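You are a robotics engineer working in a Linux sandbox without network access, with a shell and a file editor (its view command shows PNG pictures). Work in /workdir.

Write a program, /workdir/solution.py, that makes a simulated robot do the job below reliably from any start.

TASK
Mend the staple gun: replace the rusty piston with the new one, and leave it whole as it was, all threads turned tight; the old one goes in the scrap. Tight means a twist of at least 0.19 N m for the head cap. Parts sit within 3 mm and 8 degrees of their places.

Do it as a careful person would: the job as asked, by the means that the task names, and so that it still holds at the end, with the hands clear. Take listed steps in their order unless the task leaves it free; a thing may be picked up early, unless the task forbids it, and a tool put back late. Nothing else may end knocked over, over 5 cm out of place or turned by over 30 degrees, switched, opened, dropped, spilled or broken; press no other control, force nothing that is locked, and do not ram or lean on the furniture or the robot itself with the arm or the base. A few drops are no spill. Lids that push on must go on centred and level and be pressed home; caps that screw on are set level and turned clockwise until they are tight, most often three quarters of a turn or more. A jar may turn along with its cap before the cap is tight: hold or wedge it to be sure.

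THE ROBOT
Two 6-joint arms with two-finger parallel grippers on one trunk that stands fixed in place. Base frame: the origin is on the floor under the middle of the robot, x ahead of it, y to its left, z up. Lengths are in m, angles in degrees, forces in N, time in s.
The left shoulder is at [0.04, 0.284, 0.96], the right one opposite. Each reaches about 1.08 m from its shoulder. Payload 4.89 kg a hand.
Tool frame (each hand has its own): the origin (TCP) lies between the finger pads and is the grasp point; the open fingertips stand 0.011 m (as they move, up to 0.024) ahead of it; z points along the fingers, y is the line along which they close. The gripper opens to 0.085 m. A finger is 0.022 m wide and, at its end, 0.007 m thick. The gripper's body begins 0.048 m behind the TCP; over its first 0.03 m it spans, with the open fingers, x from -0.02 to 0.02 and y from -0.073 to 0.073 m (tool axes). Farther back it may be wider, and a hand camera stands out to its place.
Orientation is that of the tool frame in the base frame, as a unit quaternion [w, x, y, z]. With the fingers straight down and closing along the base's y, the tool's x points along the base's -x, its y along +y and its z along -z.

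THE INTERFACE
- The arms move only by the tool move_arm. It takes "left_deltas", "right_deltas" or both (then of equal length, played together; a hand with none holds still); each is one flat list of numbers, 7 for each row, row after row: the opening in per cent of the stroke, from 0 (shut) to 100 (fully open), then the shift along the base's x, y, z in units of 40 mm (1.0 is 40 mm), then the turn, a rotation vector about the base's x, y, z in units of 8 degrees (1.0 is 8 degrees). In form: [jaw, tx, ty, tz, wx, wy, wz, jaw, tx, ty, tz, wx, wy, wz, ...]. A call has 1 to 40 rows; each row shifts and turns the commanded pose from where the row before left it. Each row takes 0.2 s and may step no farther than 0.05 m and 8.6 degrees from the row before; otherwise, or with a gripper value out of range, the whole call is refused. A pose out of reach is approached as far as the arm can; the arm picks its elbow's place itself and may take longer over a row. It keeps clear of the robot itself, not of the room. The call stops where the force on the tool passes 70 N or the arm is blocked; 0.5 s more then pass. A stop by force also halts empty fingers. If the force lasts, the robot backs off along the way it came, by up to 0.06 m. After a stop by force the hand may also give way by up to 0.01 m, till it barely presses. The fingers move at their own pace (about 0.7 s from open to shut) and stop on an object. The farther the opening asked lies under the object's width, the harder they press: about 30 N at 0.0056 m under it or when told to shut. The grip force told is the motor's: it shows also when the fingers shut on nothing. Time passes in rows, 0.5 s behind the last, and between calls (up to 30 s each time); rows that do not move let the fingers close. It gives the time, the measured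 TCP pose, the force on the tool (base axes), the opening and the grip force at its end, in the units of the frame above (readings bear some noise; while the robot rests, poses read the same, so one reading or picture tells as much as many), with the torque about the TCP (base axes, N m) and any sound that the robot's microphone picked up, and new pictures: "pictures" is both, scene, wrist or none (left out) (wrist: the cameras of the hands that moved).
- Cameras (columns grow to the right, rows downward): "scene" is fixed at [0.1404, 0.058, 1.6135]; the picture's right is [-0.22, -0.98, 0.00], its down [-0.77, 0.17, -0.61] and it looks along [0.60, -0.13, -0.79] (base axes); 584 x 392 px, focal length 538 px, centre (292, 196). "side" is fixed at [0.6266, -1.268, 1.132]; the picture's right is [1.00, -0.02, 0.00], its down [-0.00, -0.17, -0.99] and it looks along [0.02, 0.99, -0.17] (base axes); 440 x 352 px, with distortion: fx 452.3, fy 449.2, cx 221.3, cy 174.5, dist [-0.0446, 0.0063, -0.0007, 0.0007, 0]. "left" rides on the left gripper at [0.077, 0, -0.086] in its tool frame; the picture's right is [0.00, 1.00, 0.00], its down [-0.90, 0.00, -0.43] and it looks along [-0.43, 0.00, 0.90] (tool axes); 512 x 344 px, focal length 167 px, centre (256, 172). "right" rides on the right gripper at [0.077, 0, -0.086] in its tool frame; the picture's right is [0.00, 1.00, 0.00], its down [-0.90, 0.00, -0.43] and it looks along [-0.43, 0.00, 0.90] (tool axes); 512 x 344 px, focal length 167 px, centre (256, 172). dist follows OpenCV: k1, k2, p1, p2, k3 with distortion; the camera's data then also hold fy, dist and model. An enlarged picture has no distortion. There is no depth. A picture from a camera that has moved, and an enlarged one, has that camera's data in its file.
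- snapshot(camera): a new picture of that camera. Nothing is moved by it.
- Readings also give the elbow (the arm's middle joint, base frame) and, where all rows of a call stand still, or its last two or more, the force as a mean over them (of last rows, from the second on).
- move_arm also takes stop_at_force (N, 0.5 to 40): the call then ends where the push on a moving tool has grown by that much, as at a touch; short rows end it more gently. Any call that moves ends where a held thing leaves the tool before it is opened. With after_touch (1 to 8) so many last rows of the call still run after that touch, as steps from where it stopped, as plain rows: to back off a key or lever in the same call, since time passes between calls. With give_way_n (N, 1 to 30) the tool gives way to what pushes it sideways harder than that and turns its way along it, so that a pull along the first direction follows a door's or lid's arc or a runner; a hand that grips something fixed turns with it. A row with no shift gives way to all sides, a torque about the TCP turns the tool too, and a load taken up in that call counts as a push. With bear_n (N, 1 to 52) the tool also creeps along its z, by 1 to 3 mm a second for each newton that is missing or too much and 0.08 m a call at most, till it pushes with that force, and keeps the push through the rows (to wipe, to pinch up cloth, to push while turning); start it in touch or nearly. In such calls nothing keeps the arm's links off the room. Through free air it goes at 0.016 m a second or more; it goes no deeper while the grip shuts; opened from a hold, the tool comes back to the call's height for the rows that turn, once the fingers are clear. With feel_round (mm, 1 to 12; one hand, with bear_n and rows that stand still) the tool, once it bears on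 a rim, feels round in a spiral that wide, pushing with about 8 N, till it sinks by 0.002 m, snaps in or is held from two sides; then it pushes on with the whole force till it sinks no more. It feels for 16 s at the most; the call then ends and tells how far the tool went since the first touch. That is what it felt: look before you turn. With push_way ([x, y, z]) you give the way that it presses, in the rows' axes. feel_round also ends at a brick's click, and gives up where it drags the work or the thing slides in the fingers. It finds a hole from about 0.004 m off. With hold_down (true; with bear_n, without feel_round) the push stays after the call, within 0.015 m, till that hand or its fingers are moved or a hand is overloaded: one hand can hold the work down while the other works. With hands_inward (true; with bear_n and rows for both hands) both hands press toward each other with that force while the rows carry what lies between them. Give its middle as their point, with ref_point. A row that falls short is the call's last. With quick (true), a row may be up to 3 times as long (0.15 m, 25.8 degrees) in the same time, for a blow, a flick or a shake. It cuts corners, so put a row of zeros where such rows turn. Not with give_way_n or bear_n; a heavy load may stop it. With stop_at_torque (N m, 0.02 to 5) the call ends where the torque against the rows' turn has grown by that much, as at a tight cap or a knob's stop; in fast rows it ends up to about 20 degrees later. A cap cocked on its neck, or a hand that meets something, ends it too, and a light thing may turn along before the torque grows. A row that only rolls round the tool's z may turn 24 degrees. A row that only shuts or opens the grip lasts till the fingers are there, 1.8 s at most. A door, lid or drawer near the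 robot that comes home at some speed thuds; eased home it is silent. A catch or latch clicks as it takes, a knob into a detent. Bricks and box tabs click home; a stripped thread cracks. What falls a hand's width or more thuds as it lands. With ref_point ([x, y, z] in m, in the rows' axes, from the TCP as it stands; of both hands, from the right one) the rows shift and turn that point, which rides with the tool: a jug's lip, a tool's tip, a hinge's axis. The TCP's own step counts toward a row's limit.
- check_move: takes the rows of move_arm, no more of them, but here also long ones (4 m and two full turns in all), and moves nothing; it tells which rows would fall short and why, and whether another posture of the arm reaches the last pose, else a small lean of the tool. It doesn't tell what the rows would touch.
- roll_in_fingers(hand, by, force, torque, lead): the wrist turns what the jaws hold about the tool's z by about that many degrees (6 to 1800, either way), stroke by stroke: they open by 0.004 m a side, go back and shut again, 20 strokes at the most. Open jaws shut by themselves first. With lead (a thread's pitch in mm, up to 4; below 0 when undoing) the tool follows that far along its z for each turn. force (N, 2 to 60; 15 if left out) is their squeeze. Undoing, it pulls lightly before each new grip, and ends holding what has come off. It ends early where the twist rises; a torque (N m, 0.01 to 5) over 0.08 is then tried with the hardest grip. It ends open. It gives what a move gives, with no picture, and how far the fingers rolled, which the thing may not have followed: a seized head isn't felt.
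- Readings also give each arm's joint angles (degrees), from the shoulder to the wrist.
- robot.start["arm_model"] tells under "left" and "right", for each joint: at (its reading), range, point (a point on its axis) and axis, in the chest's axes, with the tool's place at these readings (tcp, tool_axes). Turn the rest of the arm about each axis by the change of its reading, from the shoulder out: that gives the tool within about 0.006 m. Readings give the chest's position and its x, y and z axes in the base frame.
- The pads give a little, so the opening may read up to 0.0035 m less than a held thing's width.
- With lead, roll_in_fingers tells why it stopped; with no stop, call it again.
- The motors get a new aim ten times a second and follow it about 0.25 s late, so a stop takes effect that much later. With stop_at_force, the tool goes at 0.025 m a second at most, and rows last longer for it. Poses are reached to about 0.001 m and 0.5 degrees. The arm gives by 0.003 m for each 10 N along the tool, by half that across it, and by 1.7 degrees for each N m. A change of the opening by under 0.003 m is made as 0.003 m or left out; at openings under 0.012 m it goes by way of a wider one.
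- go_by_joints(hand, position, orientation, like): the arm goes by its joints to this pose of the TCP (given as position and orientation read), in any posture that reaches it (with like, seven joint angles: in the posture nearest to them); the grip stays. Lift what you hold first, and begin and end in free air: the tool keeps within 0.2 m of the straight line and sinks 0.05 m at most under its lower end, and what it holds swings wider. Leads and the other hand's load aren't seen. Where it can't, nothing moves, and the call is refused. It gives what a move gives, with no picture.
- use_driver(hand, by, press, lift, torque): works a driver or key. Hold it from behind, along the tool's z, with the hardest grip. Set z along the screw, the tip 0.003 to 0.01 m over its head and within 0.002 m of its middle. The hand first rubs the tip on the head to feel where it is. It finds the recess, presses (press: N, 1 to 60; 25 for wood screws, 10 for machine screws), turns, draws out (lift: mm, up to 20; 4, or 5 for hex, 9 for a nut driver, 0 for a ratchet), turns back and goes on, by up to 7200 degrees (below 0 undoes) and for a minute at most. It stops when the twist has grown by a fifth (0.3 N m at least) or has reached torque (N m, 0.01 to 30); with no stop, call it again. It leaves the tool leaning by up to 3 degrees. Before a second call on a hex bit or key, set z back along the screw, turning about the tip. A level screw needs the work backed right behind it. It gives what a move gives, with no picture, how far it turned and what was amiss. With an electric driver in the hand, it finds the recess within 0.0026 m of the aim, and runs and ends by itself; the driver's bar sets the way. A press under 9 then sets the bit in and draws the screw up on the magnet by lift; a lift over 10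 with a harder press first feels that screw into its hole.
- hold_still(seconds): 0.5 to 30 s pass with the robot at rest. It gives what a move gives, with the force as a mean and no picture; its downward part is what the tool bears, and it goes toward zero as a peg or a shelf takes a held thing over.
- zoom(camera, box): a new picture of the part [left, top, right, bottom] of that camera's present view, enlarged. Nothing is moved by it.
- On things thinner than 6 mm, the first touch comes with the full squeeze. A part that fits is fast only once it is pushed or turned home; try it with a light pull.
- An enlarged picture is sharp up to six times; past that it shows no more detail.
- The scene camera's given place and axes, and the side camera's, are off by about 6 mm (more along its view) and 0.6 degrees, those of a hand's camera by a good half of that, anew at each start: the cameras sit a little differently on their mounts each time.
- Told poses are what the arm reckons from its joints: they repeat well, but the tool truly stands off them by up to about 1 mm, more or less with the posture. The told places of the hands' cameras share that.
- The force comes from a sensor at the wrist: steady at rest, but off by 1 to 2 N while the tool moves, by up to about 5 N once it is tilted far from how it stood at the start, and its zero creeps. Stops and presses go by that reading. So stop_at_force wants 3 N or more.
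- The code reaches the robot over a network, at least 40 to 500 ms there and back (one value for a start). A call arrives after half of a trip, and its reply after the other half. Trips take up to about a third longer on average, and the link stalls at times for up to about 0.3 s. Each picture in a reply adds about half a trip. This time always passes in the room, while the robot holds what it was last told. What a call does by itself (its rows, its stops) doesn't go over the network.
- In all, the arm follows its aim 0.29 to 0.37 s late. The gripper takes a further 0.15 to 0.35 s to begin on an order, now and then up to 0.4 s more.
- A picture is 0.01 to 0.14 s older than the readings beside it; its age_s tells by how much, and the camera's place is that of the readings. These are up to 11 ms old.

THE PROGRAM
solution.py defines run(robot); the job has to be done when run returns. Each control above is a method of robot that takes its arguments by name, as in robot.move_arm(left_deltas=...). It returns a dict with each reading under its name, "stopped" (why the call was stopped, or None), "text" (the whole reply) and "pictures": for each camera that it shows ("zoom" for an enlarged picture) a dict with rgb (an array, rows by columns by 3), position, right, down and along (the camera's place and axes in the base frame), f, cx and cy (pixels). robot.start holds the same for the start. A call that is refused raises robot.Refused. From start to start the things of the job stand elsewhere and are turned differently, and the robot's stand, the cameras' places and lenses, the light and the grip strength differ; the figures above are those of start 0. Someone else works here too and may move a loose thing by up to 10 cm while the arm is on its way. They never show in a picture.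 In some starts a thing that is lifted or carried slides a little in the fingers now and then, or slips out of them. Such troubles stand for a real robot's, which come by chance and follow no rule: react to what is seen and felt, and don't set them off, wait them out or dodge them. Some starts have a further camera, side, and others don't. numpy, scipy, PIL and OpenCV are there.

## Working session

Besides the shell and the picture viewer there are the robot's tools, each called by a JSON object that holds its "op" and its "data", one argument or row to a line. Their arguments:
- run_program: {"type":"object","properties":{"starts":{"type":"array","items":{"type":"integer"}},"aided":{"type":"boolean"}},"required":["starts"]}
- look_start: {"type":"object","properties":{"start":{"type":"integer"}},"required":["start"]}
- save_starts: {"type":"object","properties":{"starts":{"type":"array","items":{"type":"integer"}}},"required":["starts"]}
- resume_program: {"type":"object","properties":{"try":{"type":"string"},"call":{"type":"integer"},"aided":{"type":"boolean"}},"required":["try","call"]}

Start 0 reads:
time: 0.0
left_position: [0.5175, 0.2165, 1.1607]
left_orientation: [-0.001, 0.0, 1.0, -0.001]
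left_wrist_force: [0.0, 0.0, 0.0]
left_moment: [0.0, 0.0, 0.0]
left_gripper_width: 0.0851
left_grasp_force: 0.1
left_joint angles: [8.4, -1.2, 0.0, 88.6, 87.3, 89.9, 8.5]
left_elbow: [0.05, 0.414, 1.385]
right_position: [0.6055, -0.2622, 1.1517]
right_orientation: [0.0, 0.0, 1.0, 0.0]
right_wrist_force: [0.0, 0.0, 0.0]
right_moment: [0.0, 0.0, 0.0]
right_gripper_width: 0.0851
right_grasp_force: 0.1
right_joint angles: [2.5, 8.1, 0.0, 79.9, 88.1, 90.0, 2.5]
right_elbow: [0.1201, -0.41, 1.3811]
chest position: [-0.0001, -0.0001, 0.96]
chest axes: [[1.0, 0.0, 0.0], [0.0, 1.0, 0.0], [0.0, 0.0, 1.0]]
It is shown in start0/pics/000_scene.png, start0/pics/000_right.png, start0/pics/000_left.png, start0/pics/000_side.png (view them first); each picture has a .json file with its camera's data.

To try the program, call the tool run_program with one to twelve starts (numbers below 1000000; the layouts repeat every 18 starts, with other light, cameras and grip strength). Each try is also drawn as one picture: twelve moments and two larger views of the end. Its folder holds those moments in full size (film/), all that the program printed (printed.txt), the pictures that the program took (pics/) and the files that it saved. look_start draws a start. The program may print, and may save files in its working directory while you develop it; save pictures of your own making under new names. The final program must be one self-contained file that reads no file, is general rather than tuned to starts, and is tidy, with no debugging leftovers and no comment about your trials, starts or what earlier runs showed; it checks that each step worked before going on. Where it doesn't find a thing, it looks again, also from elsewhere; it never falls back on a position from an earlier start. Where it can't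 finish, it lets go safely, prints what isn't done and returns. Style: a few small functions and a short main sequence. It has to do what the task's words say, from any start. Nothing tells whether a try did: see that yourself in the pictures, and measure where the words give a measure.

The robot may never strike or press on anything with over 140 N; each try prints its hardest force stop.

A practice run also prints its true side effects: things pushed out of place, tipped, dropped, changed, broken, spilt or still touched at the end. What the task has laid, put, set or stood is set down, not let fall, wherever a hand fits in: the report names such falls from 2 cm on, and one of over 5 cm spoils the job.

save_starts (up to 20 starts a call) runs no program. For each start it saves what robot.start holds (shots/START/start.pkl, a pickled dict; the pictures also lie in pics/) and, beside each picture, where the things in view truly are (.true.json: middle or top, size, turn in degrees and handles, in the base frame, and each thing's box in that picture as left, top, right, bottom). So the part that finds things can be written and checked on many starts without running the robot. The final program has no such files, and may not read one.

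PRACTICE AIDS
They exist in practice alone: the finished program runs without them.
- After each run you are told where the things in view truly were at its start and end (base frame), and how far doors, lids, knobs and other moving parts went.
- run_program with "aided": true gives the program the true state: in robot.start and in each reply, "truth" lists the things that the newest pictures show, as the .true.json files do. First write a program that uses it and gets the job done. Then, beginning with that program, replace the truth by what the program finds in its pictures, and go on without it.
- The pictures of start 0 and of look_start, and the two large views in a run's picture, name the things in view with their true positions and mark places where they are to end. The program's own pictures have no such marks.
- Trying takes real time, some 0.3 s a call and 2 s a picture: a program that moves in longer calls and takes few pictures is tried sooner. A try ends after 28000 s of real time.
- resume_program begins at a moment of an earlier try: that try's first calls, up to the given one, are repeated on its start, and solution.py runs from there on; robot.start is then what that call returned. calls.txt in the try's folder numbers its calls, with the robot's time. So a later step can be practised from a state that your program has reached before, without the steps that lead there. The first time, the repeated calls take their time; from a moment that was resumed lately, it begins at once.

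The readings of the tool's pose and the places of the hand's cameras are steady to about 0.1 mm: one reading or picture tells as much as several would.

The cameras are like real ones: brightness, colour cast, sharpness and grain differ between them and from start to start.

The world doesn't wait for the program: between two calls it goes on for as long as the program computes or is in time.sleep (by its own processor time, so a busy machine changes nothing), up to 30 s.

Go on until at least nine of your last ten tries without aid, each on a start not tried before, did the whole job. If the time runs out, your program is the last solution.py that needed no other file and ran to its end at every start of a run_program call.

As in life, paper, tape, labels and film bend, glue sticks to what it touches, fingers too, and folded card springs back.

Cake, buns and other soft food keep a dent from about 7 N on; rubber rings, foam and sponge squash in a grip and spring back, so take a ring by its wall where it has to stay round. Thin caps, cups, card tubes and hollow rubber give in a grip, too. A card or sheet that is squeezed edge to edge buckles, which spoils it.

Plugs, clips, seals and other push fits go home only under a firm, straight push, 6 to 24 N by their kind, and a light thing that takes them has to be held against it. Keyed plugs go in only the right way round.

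```bash
cd /workdir; ls -laR . | head -50; cat start0/pics/*.json; nproc; python3 -V; pip list 2>/dev/null
```

```text
.:
total 16
drwxr-xr-x  4 agent agent 4096 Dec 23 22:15 .
drwxr-xr-x 22 root  root  4096 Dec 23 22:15 ..
drwxr-xr-x  2 agent agent 4096 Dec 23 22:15 pics
drwxr-xr-x  3 agent agent 4096 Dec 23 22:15 start0

./pics:
total 8
drwxr-xr-x 2 agent agent 4096 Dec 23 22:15 .
drwxr-xr-x 4 agent agent 4096 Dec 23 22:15 ..

./start0:
total 12
drwxr-xr-x 3 agent agent 4096 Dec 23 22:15 .
drwxr-xr-x 4 agent agent 4096 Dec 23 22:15 ..
drwxr-xr-x 2 agent agent 4096 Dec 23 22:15 pics

./start0/pics:
total 1124
drwxr-xr-x 2 agent agent   4096 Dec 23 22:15 .
drwxr-xr-x 3 agent agent   4096 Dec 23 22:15 ..
-rw-r--r-- 1 agent agent    197 Jan  1  1970 000_left.json
-rw-r--r-- 1 agent agent 268434 Jan  1  1970 000_left.png
-rw-r--r-- 1 agent agent    195 Jan  1  1970 000_right.json
-rw-r--r-- 1 agent agent 256712 Jan  1  1970 000_right.png
-rw-r--r-- 1 agent agent    198 Jan  1  1970 000_scene.json
-rw-r--r-- 1 agent agent 389070 Jan  1  1970 000_scene.png
-rw-r--r-- 1 agent agent    274 Jan  1  1970 000_side.json
-rw-r--r-- 1 agent agent 207128 Jan  1  1970 000_side.png
{"position": [0.4409, 0.2165, 1.2466], "right": [-0.0009, 1.0, -0.0014], "down": [0.9034, 0.0015, 0.4288], "along": [0.4288, -0.0009, -0.9034], "f": 166.8, "cx": 256.0, "cy": 172.0, "age_s": 0.041}{"position": [0.5287, -0.2618, 1.2378], "right": [-0.0007, 1.0, 0.0007], "down": [0.9027, 0.0003, 0.4302], "along": [0.4302, 0.001, -0.9027], "f": 166.8, "cx": 256.0, "cy": 172.0, "age_s": 0.051}{"position": [0.1404, 0.058, 1.6135], "right": [-0.2164, -0.9763, 0.0], "down": [-0.7708, 0.1708, -0.6138], "along": [0.5993, -0.1328, -0.7895], "f": 538.5, "cx": 292.0, "cy": 196.0, "age_s": 0.031}{"position": [0.6266, -1.268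, 1.132], "right": [0.9998, -0.0204, 0.0], "down": [-0.0034, -0.1669, -0.986], "along": [0.0201, 0.9858, -0.167], "f": 452.3, "cx": 221.3, "cy": 174.5, "fy": 449.2, "dist": [-0.0446, 0.0063, -0.0007, 0.0007, 0], "model": "radial", "age_s": 0.047}2
Python 3.13.15
```

View /workdir/start0/pics/000_scene.png

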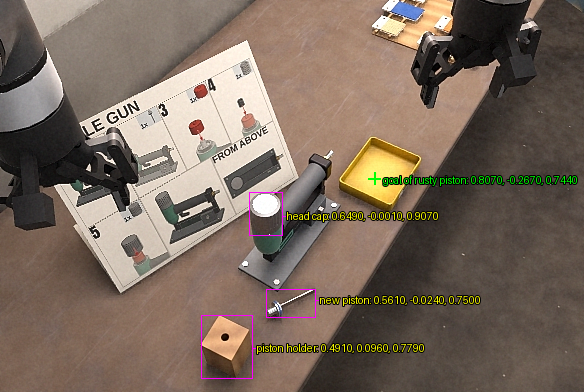

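View /workdir/start0/pics/000_right.png

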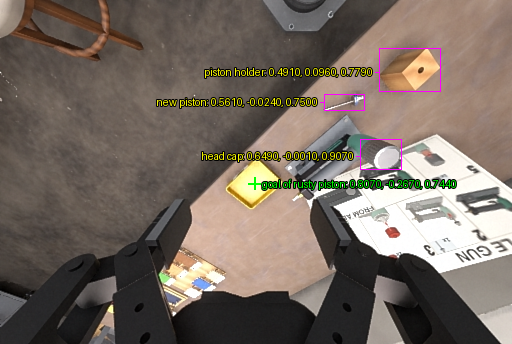

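View /workdir/start0/pics/000_left.png

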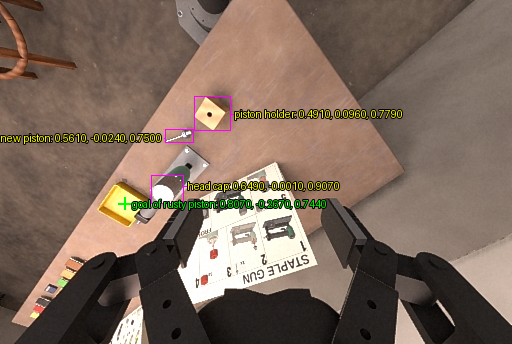

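View /workdir/start0/pics/000_side.png

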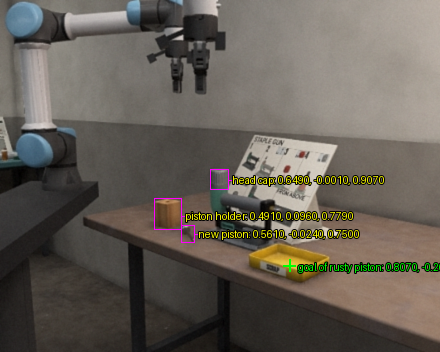

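{"op": "save_starts", "data": {
  "starts": [0,1,2,3,4,5,6,7,8,9,10,11,12,13,14,15,16,17]
}}

```text
shots/0: start.pkl, pics/000_scene.true.json, pics/000_right.true.json, pics/000_left.true.json, pics/000_side.true.json
shots/1: start.pkl, pics/000_scene.true.json, pics/000_right.true.json, pics/000_left.true.json, pics/000_side.true.json
shots/2: start.pkl, pics/000_scene.true.json, pics/000_right.true.json, pics/000_left.true.json, pics/000_side.true.json
shots/3: start.pkl, pics/000_scene.true.json, pics/000_right.true.json, pics/000_left.true.json, pics/000_side.true.json
shots/4: start.pkl, pics/000_scene.true.json, pics/000_right.true.json, pics/000_left.true.json, pics/000_side.true.json
shots/5: start.pkl, pics/000_scene.true.json, pics/000_right.true.json, pics/000_left.true.json, pics/000_side.true.json
shots/6: start.pkl, pics/000_scene.true.json, pics/000_right.true.json, pics/000_left.true.json, pics/000_side.true.json
shots/7: start.pkl, pics/000_scene.true.json, pics/000_right.true.json, pics/000_left.true.json, pics/000_side.true.json
shots/8: start.pkl, pics/000_scene.true.json, pics/000_right.true.json, pics/000_left.true.json, pics/000_side.true.json
shots/9: start.pkl, pics/000_scene.true.json, pics/000_right.true.json, pics/000_left.true.json, pics/000_side.true.json
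shots/10: start.pkl, pics/000_scene.true.json, pics/000_right.true.json, pics/000_left.true.json, pics/000_side.true.json
shots/11: start.pkl, pics/000_scene.true.json, pics/000_right.true.json, pics/000_left.true.json, pics/000_side.true.json
shots/12: start.pkl, pics/000_scene.true.json, pics/000_right.true.json, pics/000_left.true.json, pics/000_side.true.json
shots/13: start.pkl, pics/000_scene.true.json, pics/000_right.true.json, pics/000_left.true.json, pics/000_side.true.json
shots/14: start.pkl, pics/000_scene.true.json, pics/000_right.true.json, pics/000_left.true.json, pics/000_side.true.json
shots/15: start.pkl, pics/000_scene.true.json, pics/000_right.true.json, pics/000_left.true.json, pics/000_side.true.json
shots/16: start.pkl, pics/000_scene.true.json, pics/000_right.true.json, pics/000_left.true.json, pics/000_side.true.json
shots/17: start.pkl, pics/000_scene.true.json, pics/000_right.true.json, pics/000_left.true.json, pics/000_side.true.json
```

```bash
cd /workdir; cat > solution.py <<'E'
import numpy as np
from PIL import Image
def run(robot):
    print({k:v for k,v in robot.start.items() if k!='pictures'})
    print(dir(robot))
    robot.move_arm(left_deltas=[100,0,1,0,0,0,0]*5)
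    for b in ([50,30,300,300],[130,35,290,150],[60,90,190,220],[70,180,190,300],[150,130,295,260],[220,140,350,290],[190,270,330,390]):
        r=robot.zoom(camera='scene',box=b)
        print(r['text'], {k:(v.shape if k=='rgb' else v) for k,v in r['pictures']['zoom'].items()})
    robot.zoom(camera='side',box=[140,130,340,290])
E
```

```text
(no output)
```

{"op": "run_program", "data": {
  "starts": [0],
  "aided": true
}}

```text
start 0: the program ran to its end; ended at 3 s after 9 calls; force stops 0; side effects: none; picture: runs/002_start0/film.png
truly, at the start (base frame, m): new piston middle [0.561, -0.024, 0.75], turned 20.0 degrees; head cap middle [0.649, -0.001, 0.907], turned -45.0 degrees; scrap top [0.807, -0.267, 0.744], turned -44.0 degrees; piston holder middle [0.491, 0.096, 0.779], turned -39.0 degrees
truly, at the end (base frame, m): new piston middle [0.561, -0.024, 0.75], turned 20.0 degrees; head cap middle [0.649, -0.001, 0.907], turned -45.0 degrees; scrap top [0.807, -0.267, 0.744], turned -44.0 degrees
_eq__', '__firstlineno__', '__format__', '__ge__', '__getattr__', '__getattribute__', '__getstate__', '__gt__', '__hash__', '__init__', '__init_subclass__', '__le__', '__lt__', '__module__', '__ne__', '__new__', '__reduce__', '__reduce_ex__', '__repr__', '__setattr__', '__sizeof__', '__static_attributes__', '__str__', '__subclasshook__', '__weakref__', '_answer', '_n', 'start']
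1.45 times; it has an f, cx and cy of its own {'position': array([0.1404, 0.058 , 1.6135]), 'right': array([-0.2164, -0.9763,  0.    ]), 'down': array([-0.7708,  0.1708, -0.6138]), 'along': array([ 0.5993, -0.1328, -0.7895]), 'f': 781.8, 'cx': 423.9, 'cy': 241.0, 'age_s': 0.046, 'rgb': (392, 584, 3)}
3.41 times; it has an f, cx and cy of its own {'position': array([0.1404, 0.058 , 1.6135]), 'right': array([-0.2164, -0.9763,  0.    ]), 'down': array([-0.7708,  0.1708, -0.6138]), 'along': array([ 0.5993, -0.1328, -0.7895]), 'f': 1835.6, 'cx': 571.5, 'cy': 548.8, 'age_s': 0.043, 'rgb': (392, 584, 3)}
3.02 times; it has an f, cx and cy of its own {'position': array([0.1404, 0.058 , 1.6135]), 'right': array([-0.2164, -0.9763,  0.    ]), 'down': array([-0.7708,  0.1708, -0.6138]), 'along': array([ 0.5993, -0.1328, -0.7895]), 'f': 1623.8, 'cx': 795.6, 'cy': 319.6, 'age_s': 0.04, 'rgb': (392, 584, 3)}
3.27 times; it has an f, cx and cy of its own {'position': array([0.1404, 0.058 , 1.6135]), 'right': array([-0.2164, -0.9763,  0.    ]), 'down': array([-0.7708,  0.1708, -0.6138]), 'along': array([ 0.5993, -0.1328, -0.7895]), 'f': 1759.1, 'cx': 821.2, 'cy': 52.3, 'age_s': 0.026, 'rgb': (392, 584, 3)}
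3.02 times; it has an f, cx and cy of its own {'position': array([0.1404, 0.058 , 1.6135]), 'right': array([-0.2164, -0.9763,  0.    ]), 'down': array([-0.7708,  0.1708, -0.6138]), 'along': array([ 0.5993, -0.1328, -0.7895]), 'f': 1623.8, 'cx': 501.6, 'cy': 199.0, 'age_s': 0.023, 'rgb': (392, 584, 3)}
2.61 times; it has an f, cx and cy of its own {'position': array([0.1404, 0.058 , 1.6135]), 'right': array([-0.2164, -0.9763,  0.    ]), 'down': array([-0.7708,  0.1708, -0.6138]), 'along': array([ 0.5993, -0.1328, -0.7895]), 'f': 1407.3, 'cx': 310.3, 'cy': 146.3, 'age_s': 0.043, 'rgb': (392, 584, 3)}
3.27 times; it has an f, cx and cy of its own {'position': array([0.1404, 0.058 , 1.6135]), 'right': array([-0.2164, -0.9763,  0.    ]), 'down': array([-0.7708,  0.1708, -0.6138]), 'along': array([ 0.5993, -0.1328, -0.7895]), 'f': 1759.1, 'cx': 396.5, 'cy': -241.7, 'age_s': 0.039, 'rgb': (392, 584, 3)}
```

```bash
cd /workdir; ls -R runs | head -60; cat runs/002_start0/printed.txt | cut -c1-4000; cat runs/002_start0/calls.txt; cat shots/0/pics/000_scene.true.json
```

```text
runs:
002_start0

runs/002_start0:
calls.txt
film
film.png
pics
printed.txt
solution.py

runs/002_start0/film:
00_0s.png
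01_0s.png
02_0s.png
03_0s.png
04_0s.png
05_0s.png
06_3s.png
07_3s.png
08_3s.png
09_3s.png
10_3s.png
11_3s.png

runs/002_start0/pics:
000_left.json
000_left.png
000_right.json
000_right.png
000_scene.json
000_scene.png
000_side.json
000_side.png
002_zoom.json
002_zoom.png
003_zoom.json
003_zoom.png
004_zoom.json
004_zoom.png
005_zoom.json
005_zoom.png
006_zoom.json
006_zoom.png
007_zoom.json
007_zoom.png
008_zoom.json
008_zoom.png
009_zoom.json
009_zoom.png
{'stopped': None, 'text': 'time: 0.0\nleft_position: [0.5175, 0.2165, 1.1607]\nleft_orientation: [-0.001, 0.0, 1.0, -0.001]\nleft_wrist_force: [0.0, 0.0, 0.0]\nleft_moment: [0.0, 0.0, 0.0]\nleft_gripper_width: 0.0851\nleft_grasp_force: 0.1\nleft_joint angles: [8.4, -1.2, 0.0, 88.6, 87.3, 89.9, 8.5]\nleft_elbow: [0.05, 0.414, 1.385]\nright_position: [0.6055, -0.2622, 1.1517]\nright_orientation: [0.0, 0.0, 1.0, 0.0]\nright_wrist_force: [0.0, 0.0, 0.0]\nright_moment: [0.0, 0.0, 0.0]\nright_gripper_width: 0.0851\nright_grasp_force: 0.1\nright_joint angles: [2.5, 8.1, 0.0, 79.9, 88.1, 90.0, 2.5]\nright_elbow: [0.1201, -0.41, 1.3811]\nchest position: [-0.0001, -0.0001, 0.96]\nchest axes: [[1.0, 0.0, 0.0], [0.0, 1.0, 0.0], [0.0, 0.0, 1.0]]', 'time': 0.0, 'left_position': [0.5175, 0.2165, 1.1607], 'left_orientation': [-0.001, 0.0, 1.0, -0.001], 'left_wrist_force': [0.0, 0.0, 0.0], 'left_moment': [0.0, 0.0, 0.0], 'left_gripper_width': 0.0851, 'left_grasp_force': 0.1, 'left_joint angles': [8.4, -1.2, 0.0, 88.6, 87.3, 89.9, 8.5], 'left_elbow': [0.05, 0.414, 1.385], 'right_position': [0.6055, -0.2622, 1.1517], 'right_orientation': [0.0, 0.0, 1.0, 0.0], 'right_wrist_force': [0.0, 0.0, 0.0], 'right_moment': [0.0, 0.0, 0.0], 'right_gripper_width': 0.0851, 'right_grasp_force': 0.1, 'right_joint angles': [2.5, 8.1, 0.0, 79.9, 88.1, 90.0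, 2.5], 'right_elbow': [0.1201, -0.41, 1.3811], 'chest position': [-0.0001, -0.0001, 0.96], 'chest axes': [[1.0, 0.0, 0.0], [0.0, 1.0, 0.0], [0.0, 0.0, 1.0]], 'truth': [{'name': 'new piston', 'centre': [0.561, -0.024, 0.75], 'size': [0.027, 0.027, 0.098], 'yaw': 20.0, 'tilt': 83, 'foot_top_z': [0.728, 0.772]}, {'name': 'head cap', 'centre': [0.649, -0.001, 0.907], 'size': [0.052, 0.051, 0.05], 'yaw': -45.0, 'tilt': 0, 'foot_top_z': [0.882, 0.932]}, {'name': 'scrap', 'top': [0.807, -0.267, 0.744], 'size': [0.144, 0.114], 'yaw': -44.0}, {'name': 'piston holder', 'centre': [0.491, 0.096, 0.779], 'size': [0.056, 0.056, 0.078], 'yaw': -39.0, 'tilt': 0, 'foot_top_z': [0.74, 0.818]}], 'arm_model': {'left': {'at': [8.42, -1.19, 0.0, 88.58, 87.3, 89.92, 8.46], 'range': [[-170.0, 170.0], [-95.0, 112.0], [0.0, 0.0], [2.0, 164.0], [-66.0, 273.0], [-170.0, 170.0], [-175.0, 175.0]], 'point': [[0.06, 0.42, 0.0], [0.0398, 0.2835, 0.0], [0.0398, 0.2835, 0.0], [0.0503, 0.4144, 0.4249], [0.4376, 0.357, 0.4428], [0.419, 0.2314, 0.4428], [0.5178, 0.2166, 0.3426]], 'axis': [[0.0, 0.0, -1.0], [0.1465, 0.9892, 0.0], [0.0, 0.0, 0.0], [0.1465, 0.9892, 0.0], [-0.1465, -0.9892, 0.0], [0.9892, -0.1465, -0.0015], [0.0017, 0.0012, 1.0]], 'slides': [False, False, False, False, False, False, False], 'tcp': [0.5176, 0.2164, 0.2006], 'tool_axes': [[-1.0, -0.0006, 0.0017], [-0.0006, 1.0, -0.0012], [-0.0017, -0.0012, -1.0]]}, 'right': {'at': [2.48, 8.14, 0.0, 79.94, 88.08, 89.96, 2.47], 'range': [[-170.0, 170.0], [-95.0, 112.0], [0.0, 0.0], [2.0, 164.0], [-66.0, 273.0], [-170.0, 170.0], [-175.0, 175.0]], 'point': [[0.06, -0.42, 0.0], [0.054, -0.2821, 0.0], [0.054, -0.2821, 0.0], [0.1198, -0.4104, 0.4207], [0.5113, -0.3935, 0.4338], [0.5058, -0.2666, 0.4338], [0.6057, -0.2622, 0.3338]], 'axis': [[0.0, 0.0, 1.0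], [-0.0432, 0.9991, 0.0], [0.0, 0.0, 0.0], [-0.0432, 0.9991, 0.0], [0.0432, -0.9991, 0.0], [-0.9991, -0.0432, 0.0001], [-0.0001, 0.0007, -1.0]], 'slides': [False, False, False, False, False, False, False], 'tcp': [0.6057, -0.2621, 0.1918], 'tool_axes': [[-1.0, -0.0002, 0.0001], [-0.0002, 1.0, 0.0007], [-0.0001, 0.0007, -1.0]]}}}
['Refused', '__class__', '__delattr__', '__dict__', '__dir__', '__doc__', '__eq__', '__firstlineno__', '__format__', '__ge__', '__getattr__', '__getattribute__', '__getstate__', '__gt__', '__hash__', '__init__', '__init_subclass__', '__le__', '__lt__', '__module__', '__ne__', '__new__', '__reduce__', '__reduce_ex__', '__repr__', '__setattr__', '__sizeof__', '__static_attributes__', '__str__', '__subclasshook__', '__weakref__', '_answer', '_n', 'start']
1.45 times; it has an f, cx and cy of its own {'position': array([0.1404, 0.058 , 1.6135]), 'right': array([-0.2164, -0.9763,  0.    ]), 'down': array([-0.7708,  0.1708, -0.6138]), 'along': array([ 0.5993, -0.1328, -0.7895]), 'f': 781.8, 'cx': 423.9, 'cy': 241.0, 'age_s': 0.046, 'rgb': (392, 584, 3)}
3.41 times; it has an f, cx and cy of its own {'position': array([0.1404, 0.058 , 1.6135]), 'right': array([-0.2164, -0.9763,  0.    ]), 'down': array([-0.7708,  0.1708, -0.6138]), 'along': array([ 0.5993, -0.1328, -0.7895]), 'f': 1835.6, 'cx': 571.5, 'cy': 548.8, 'age_s': 0.043, 'rgb': (392, 584, 3)}
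3.02 times; it has an f, cx and cy of its own {'position': array([0.1404, 0.058 , 1.6135]), 'right': array([-0.2164, -0.9763,  0.    ]), 'down': array([-0.7708,  0.1708, -0.6138]), 'along': array([ 0.5993, -0.1328, -0.7895]), 'f': 1623.8, 'cx': 795.6, 'cy': 319.6, 'age_s': 0.04, 'rgb': (392, 584, 3)}
3.27 times; it has an f, cx and cy of its own {'position': array([0.1404, 0.058 , 1.6135]), 'right': array([-0.2164, -0.9763,  0.    ]), 'down': array([-0.7708,  0.1708, -0.6138]), 'along': array([ 0.5993, -0.1328, -0.7895]), 'f': 1759.1, 'cx': 821.2, 'cy': 52.3, 'age_s': 0.026, 'rgb': (392, 584, 3)}
3.02 times; it has an f, cx and cy of its own {'position': array([0.1404, 0.058 , 1.6135]), 'right': array([-0.2164, -0.9763,  0.    ]), 'down': array([-0.7708,  0.1708, -0.6138]), 'along': array([ 0.5993, -0.1328, -0.7895]), 'f': 1623.8, 'cx': 501.6, 'cy': 199.0, 'age_s': 0.023, 'rgb': (392, 584, 3)}
2.61 times; it has an f, cx and cy of its own {'position': array([0.1404, 0.058 , 1.6135]), 'right': array([-0.2164, -0.9763,  0.    ]), 'down': array([-0.7708,  0.1708, -0.6138]), 'along': array([ 0.5993, -0.1328, -0.7895]), 'f': 1407.3, 'cx': 310.3, 'cy': 146.3, 'age_s': 0.043, 'rgb': (392, 584, 3)}
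3.27 times; it has an f, cx and cy of its own {'position': array([0.1404, 0.058 , 1.6135]), 'right': array([-0.2164, -0.9763,  0.    ]), 'down': array([-0.7708,  0.1708, -0.6138]), 'along': array([ 0.5993, -0.1328, -0.7895]), 'f': 1759.1, 'cx': 396.5, 'cy': -241.7, 'age_s': 0.039, 'rgb': (392, 584, 3)}
1 1.7 s move_arm
2 1.8 s zoom
3 1.9 s zoom
4 2.0 s zoom
5 2.1 s zoom
6 2.3 s zoom
7 2.4 s zoom
8 2.5 s zoom
9 2.6 s zoom
{"time_s": 0.0, "things": [{"name": "new piston", "centre": [0.561, -0.024, 0.75], "size": [0.027, 0.027, 0.098], "yaw": 20.0, "tilt": 83, "foot_top_z": [0.728, 0.772], "box": [266, 289, 315, 317]}, {"name": "head cap", "centre": [0.649, -0.001, 0.907], "size": [0.052, 0.051, 0.05], "yaw": -45.0, "tilt": 0, "foot_top_z": [0.882, 0.932], "box": [249, 192, 282, 235]}, {"name": "scrap", "top": [0.807, -0.267, 0.744], "size": [0.144, 0.114], "yaw": -44.0}, {"name": "piston holder", "centre": [0.491, 0.096, 0.779], "size": [0.056, 0.056, 0.078], "yaw": -39.0, "tilt": 0, "foot_top_z": [0.74, 0.818], "box": [201, 315, 252, 378]}]}
```

View /workdir/runs/002_start0/pics/002_zoom.png

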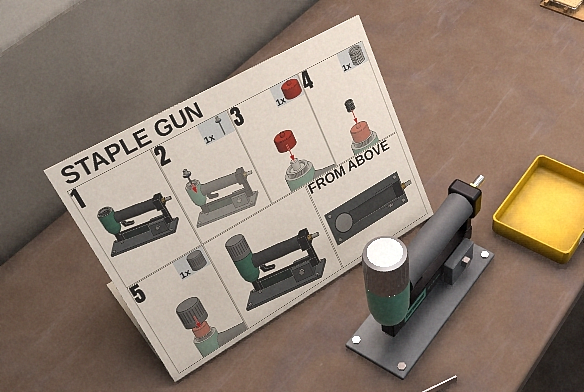

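```bash
cd /workdir; cat > mont.py <<'E'
import sys
from PIL import Image, ImageDraw
def mont(files,out,cols=2,scale=1.0,label=True):
    ims=[Image.open(f).convert('RGB') for f in files]
    ims=[i.resize((int(i.width*scale),int(i.height*scale)),Image.LANCZOS) if scale!=1 else i for i in ims]
    w=max(i.width for i in ims);h=max(i.height for i in ims)
    rows=(len(ims)+cols-1)//cols
    M=Image.new('RGB',(w*cols,h*rows))
    for k,(i,f) in enumerate(zip(ims,files)):
        M.paste(i,((k%cols)*w,(k//cols)*h))
        if label: ImageDraw.Draw(M).text(((k%cols)*w+3,(k//cols)*h+2),'/'.join(f.split('/')[-3::2]),fill=(0,255,0))
    M.save(out)
if __name__=='__main__':
    mont(sys.argv[4:],sys.argv[1],int(sys.argv[2]),float(sys.argv[3]))
E
python3 mont.py /tmp/m.png 2 1.3 runs/002_start0/pics/00[3-8]_zoom.png
python3 mont.py /tmp/m2.png 3 0.9 $(for i in 0 1 2 3 4 5 6 7 8; do echo shots/$i/pics/000_scene.png; done)
python3 mont.py /tmp/m3.png 3 0.9 $(for i in 9 10 11 12 13 14 15 16 17; do echo shots/$i/pics/000_scene.png; done)
```

```text
(no output)
```

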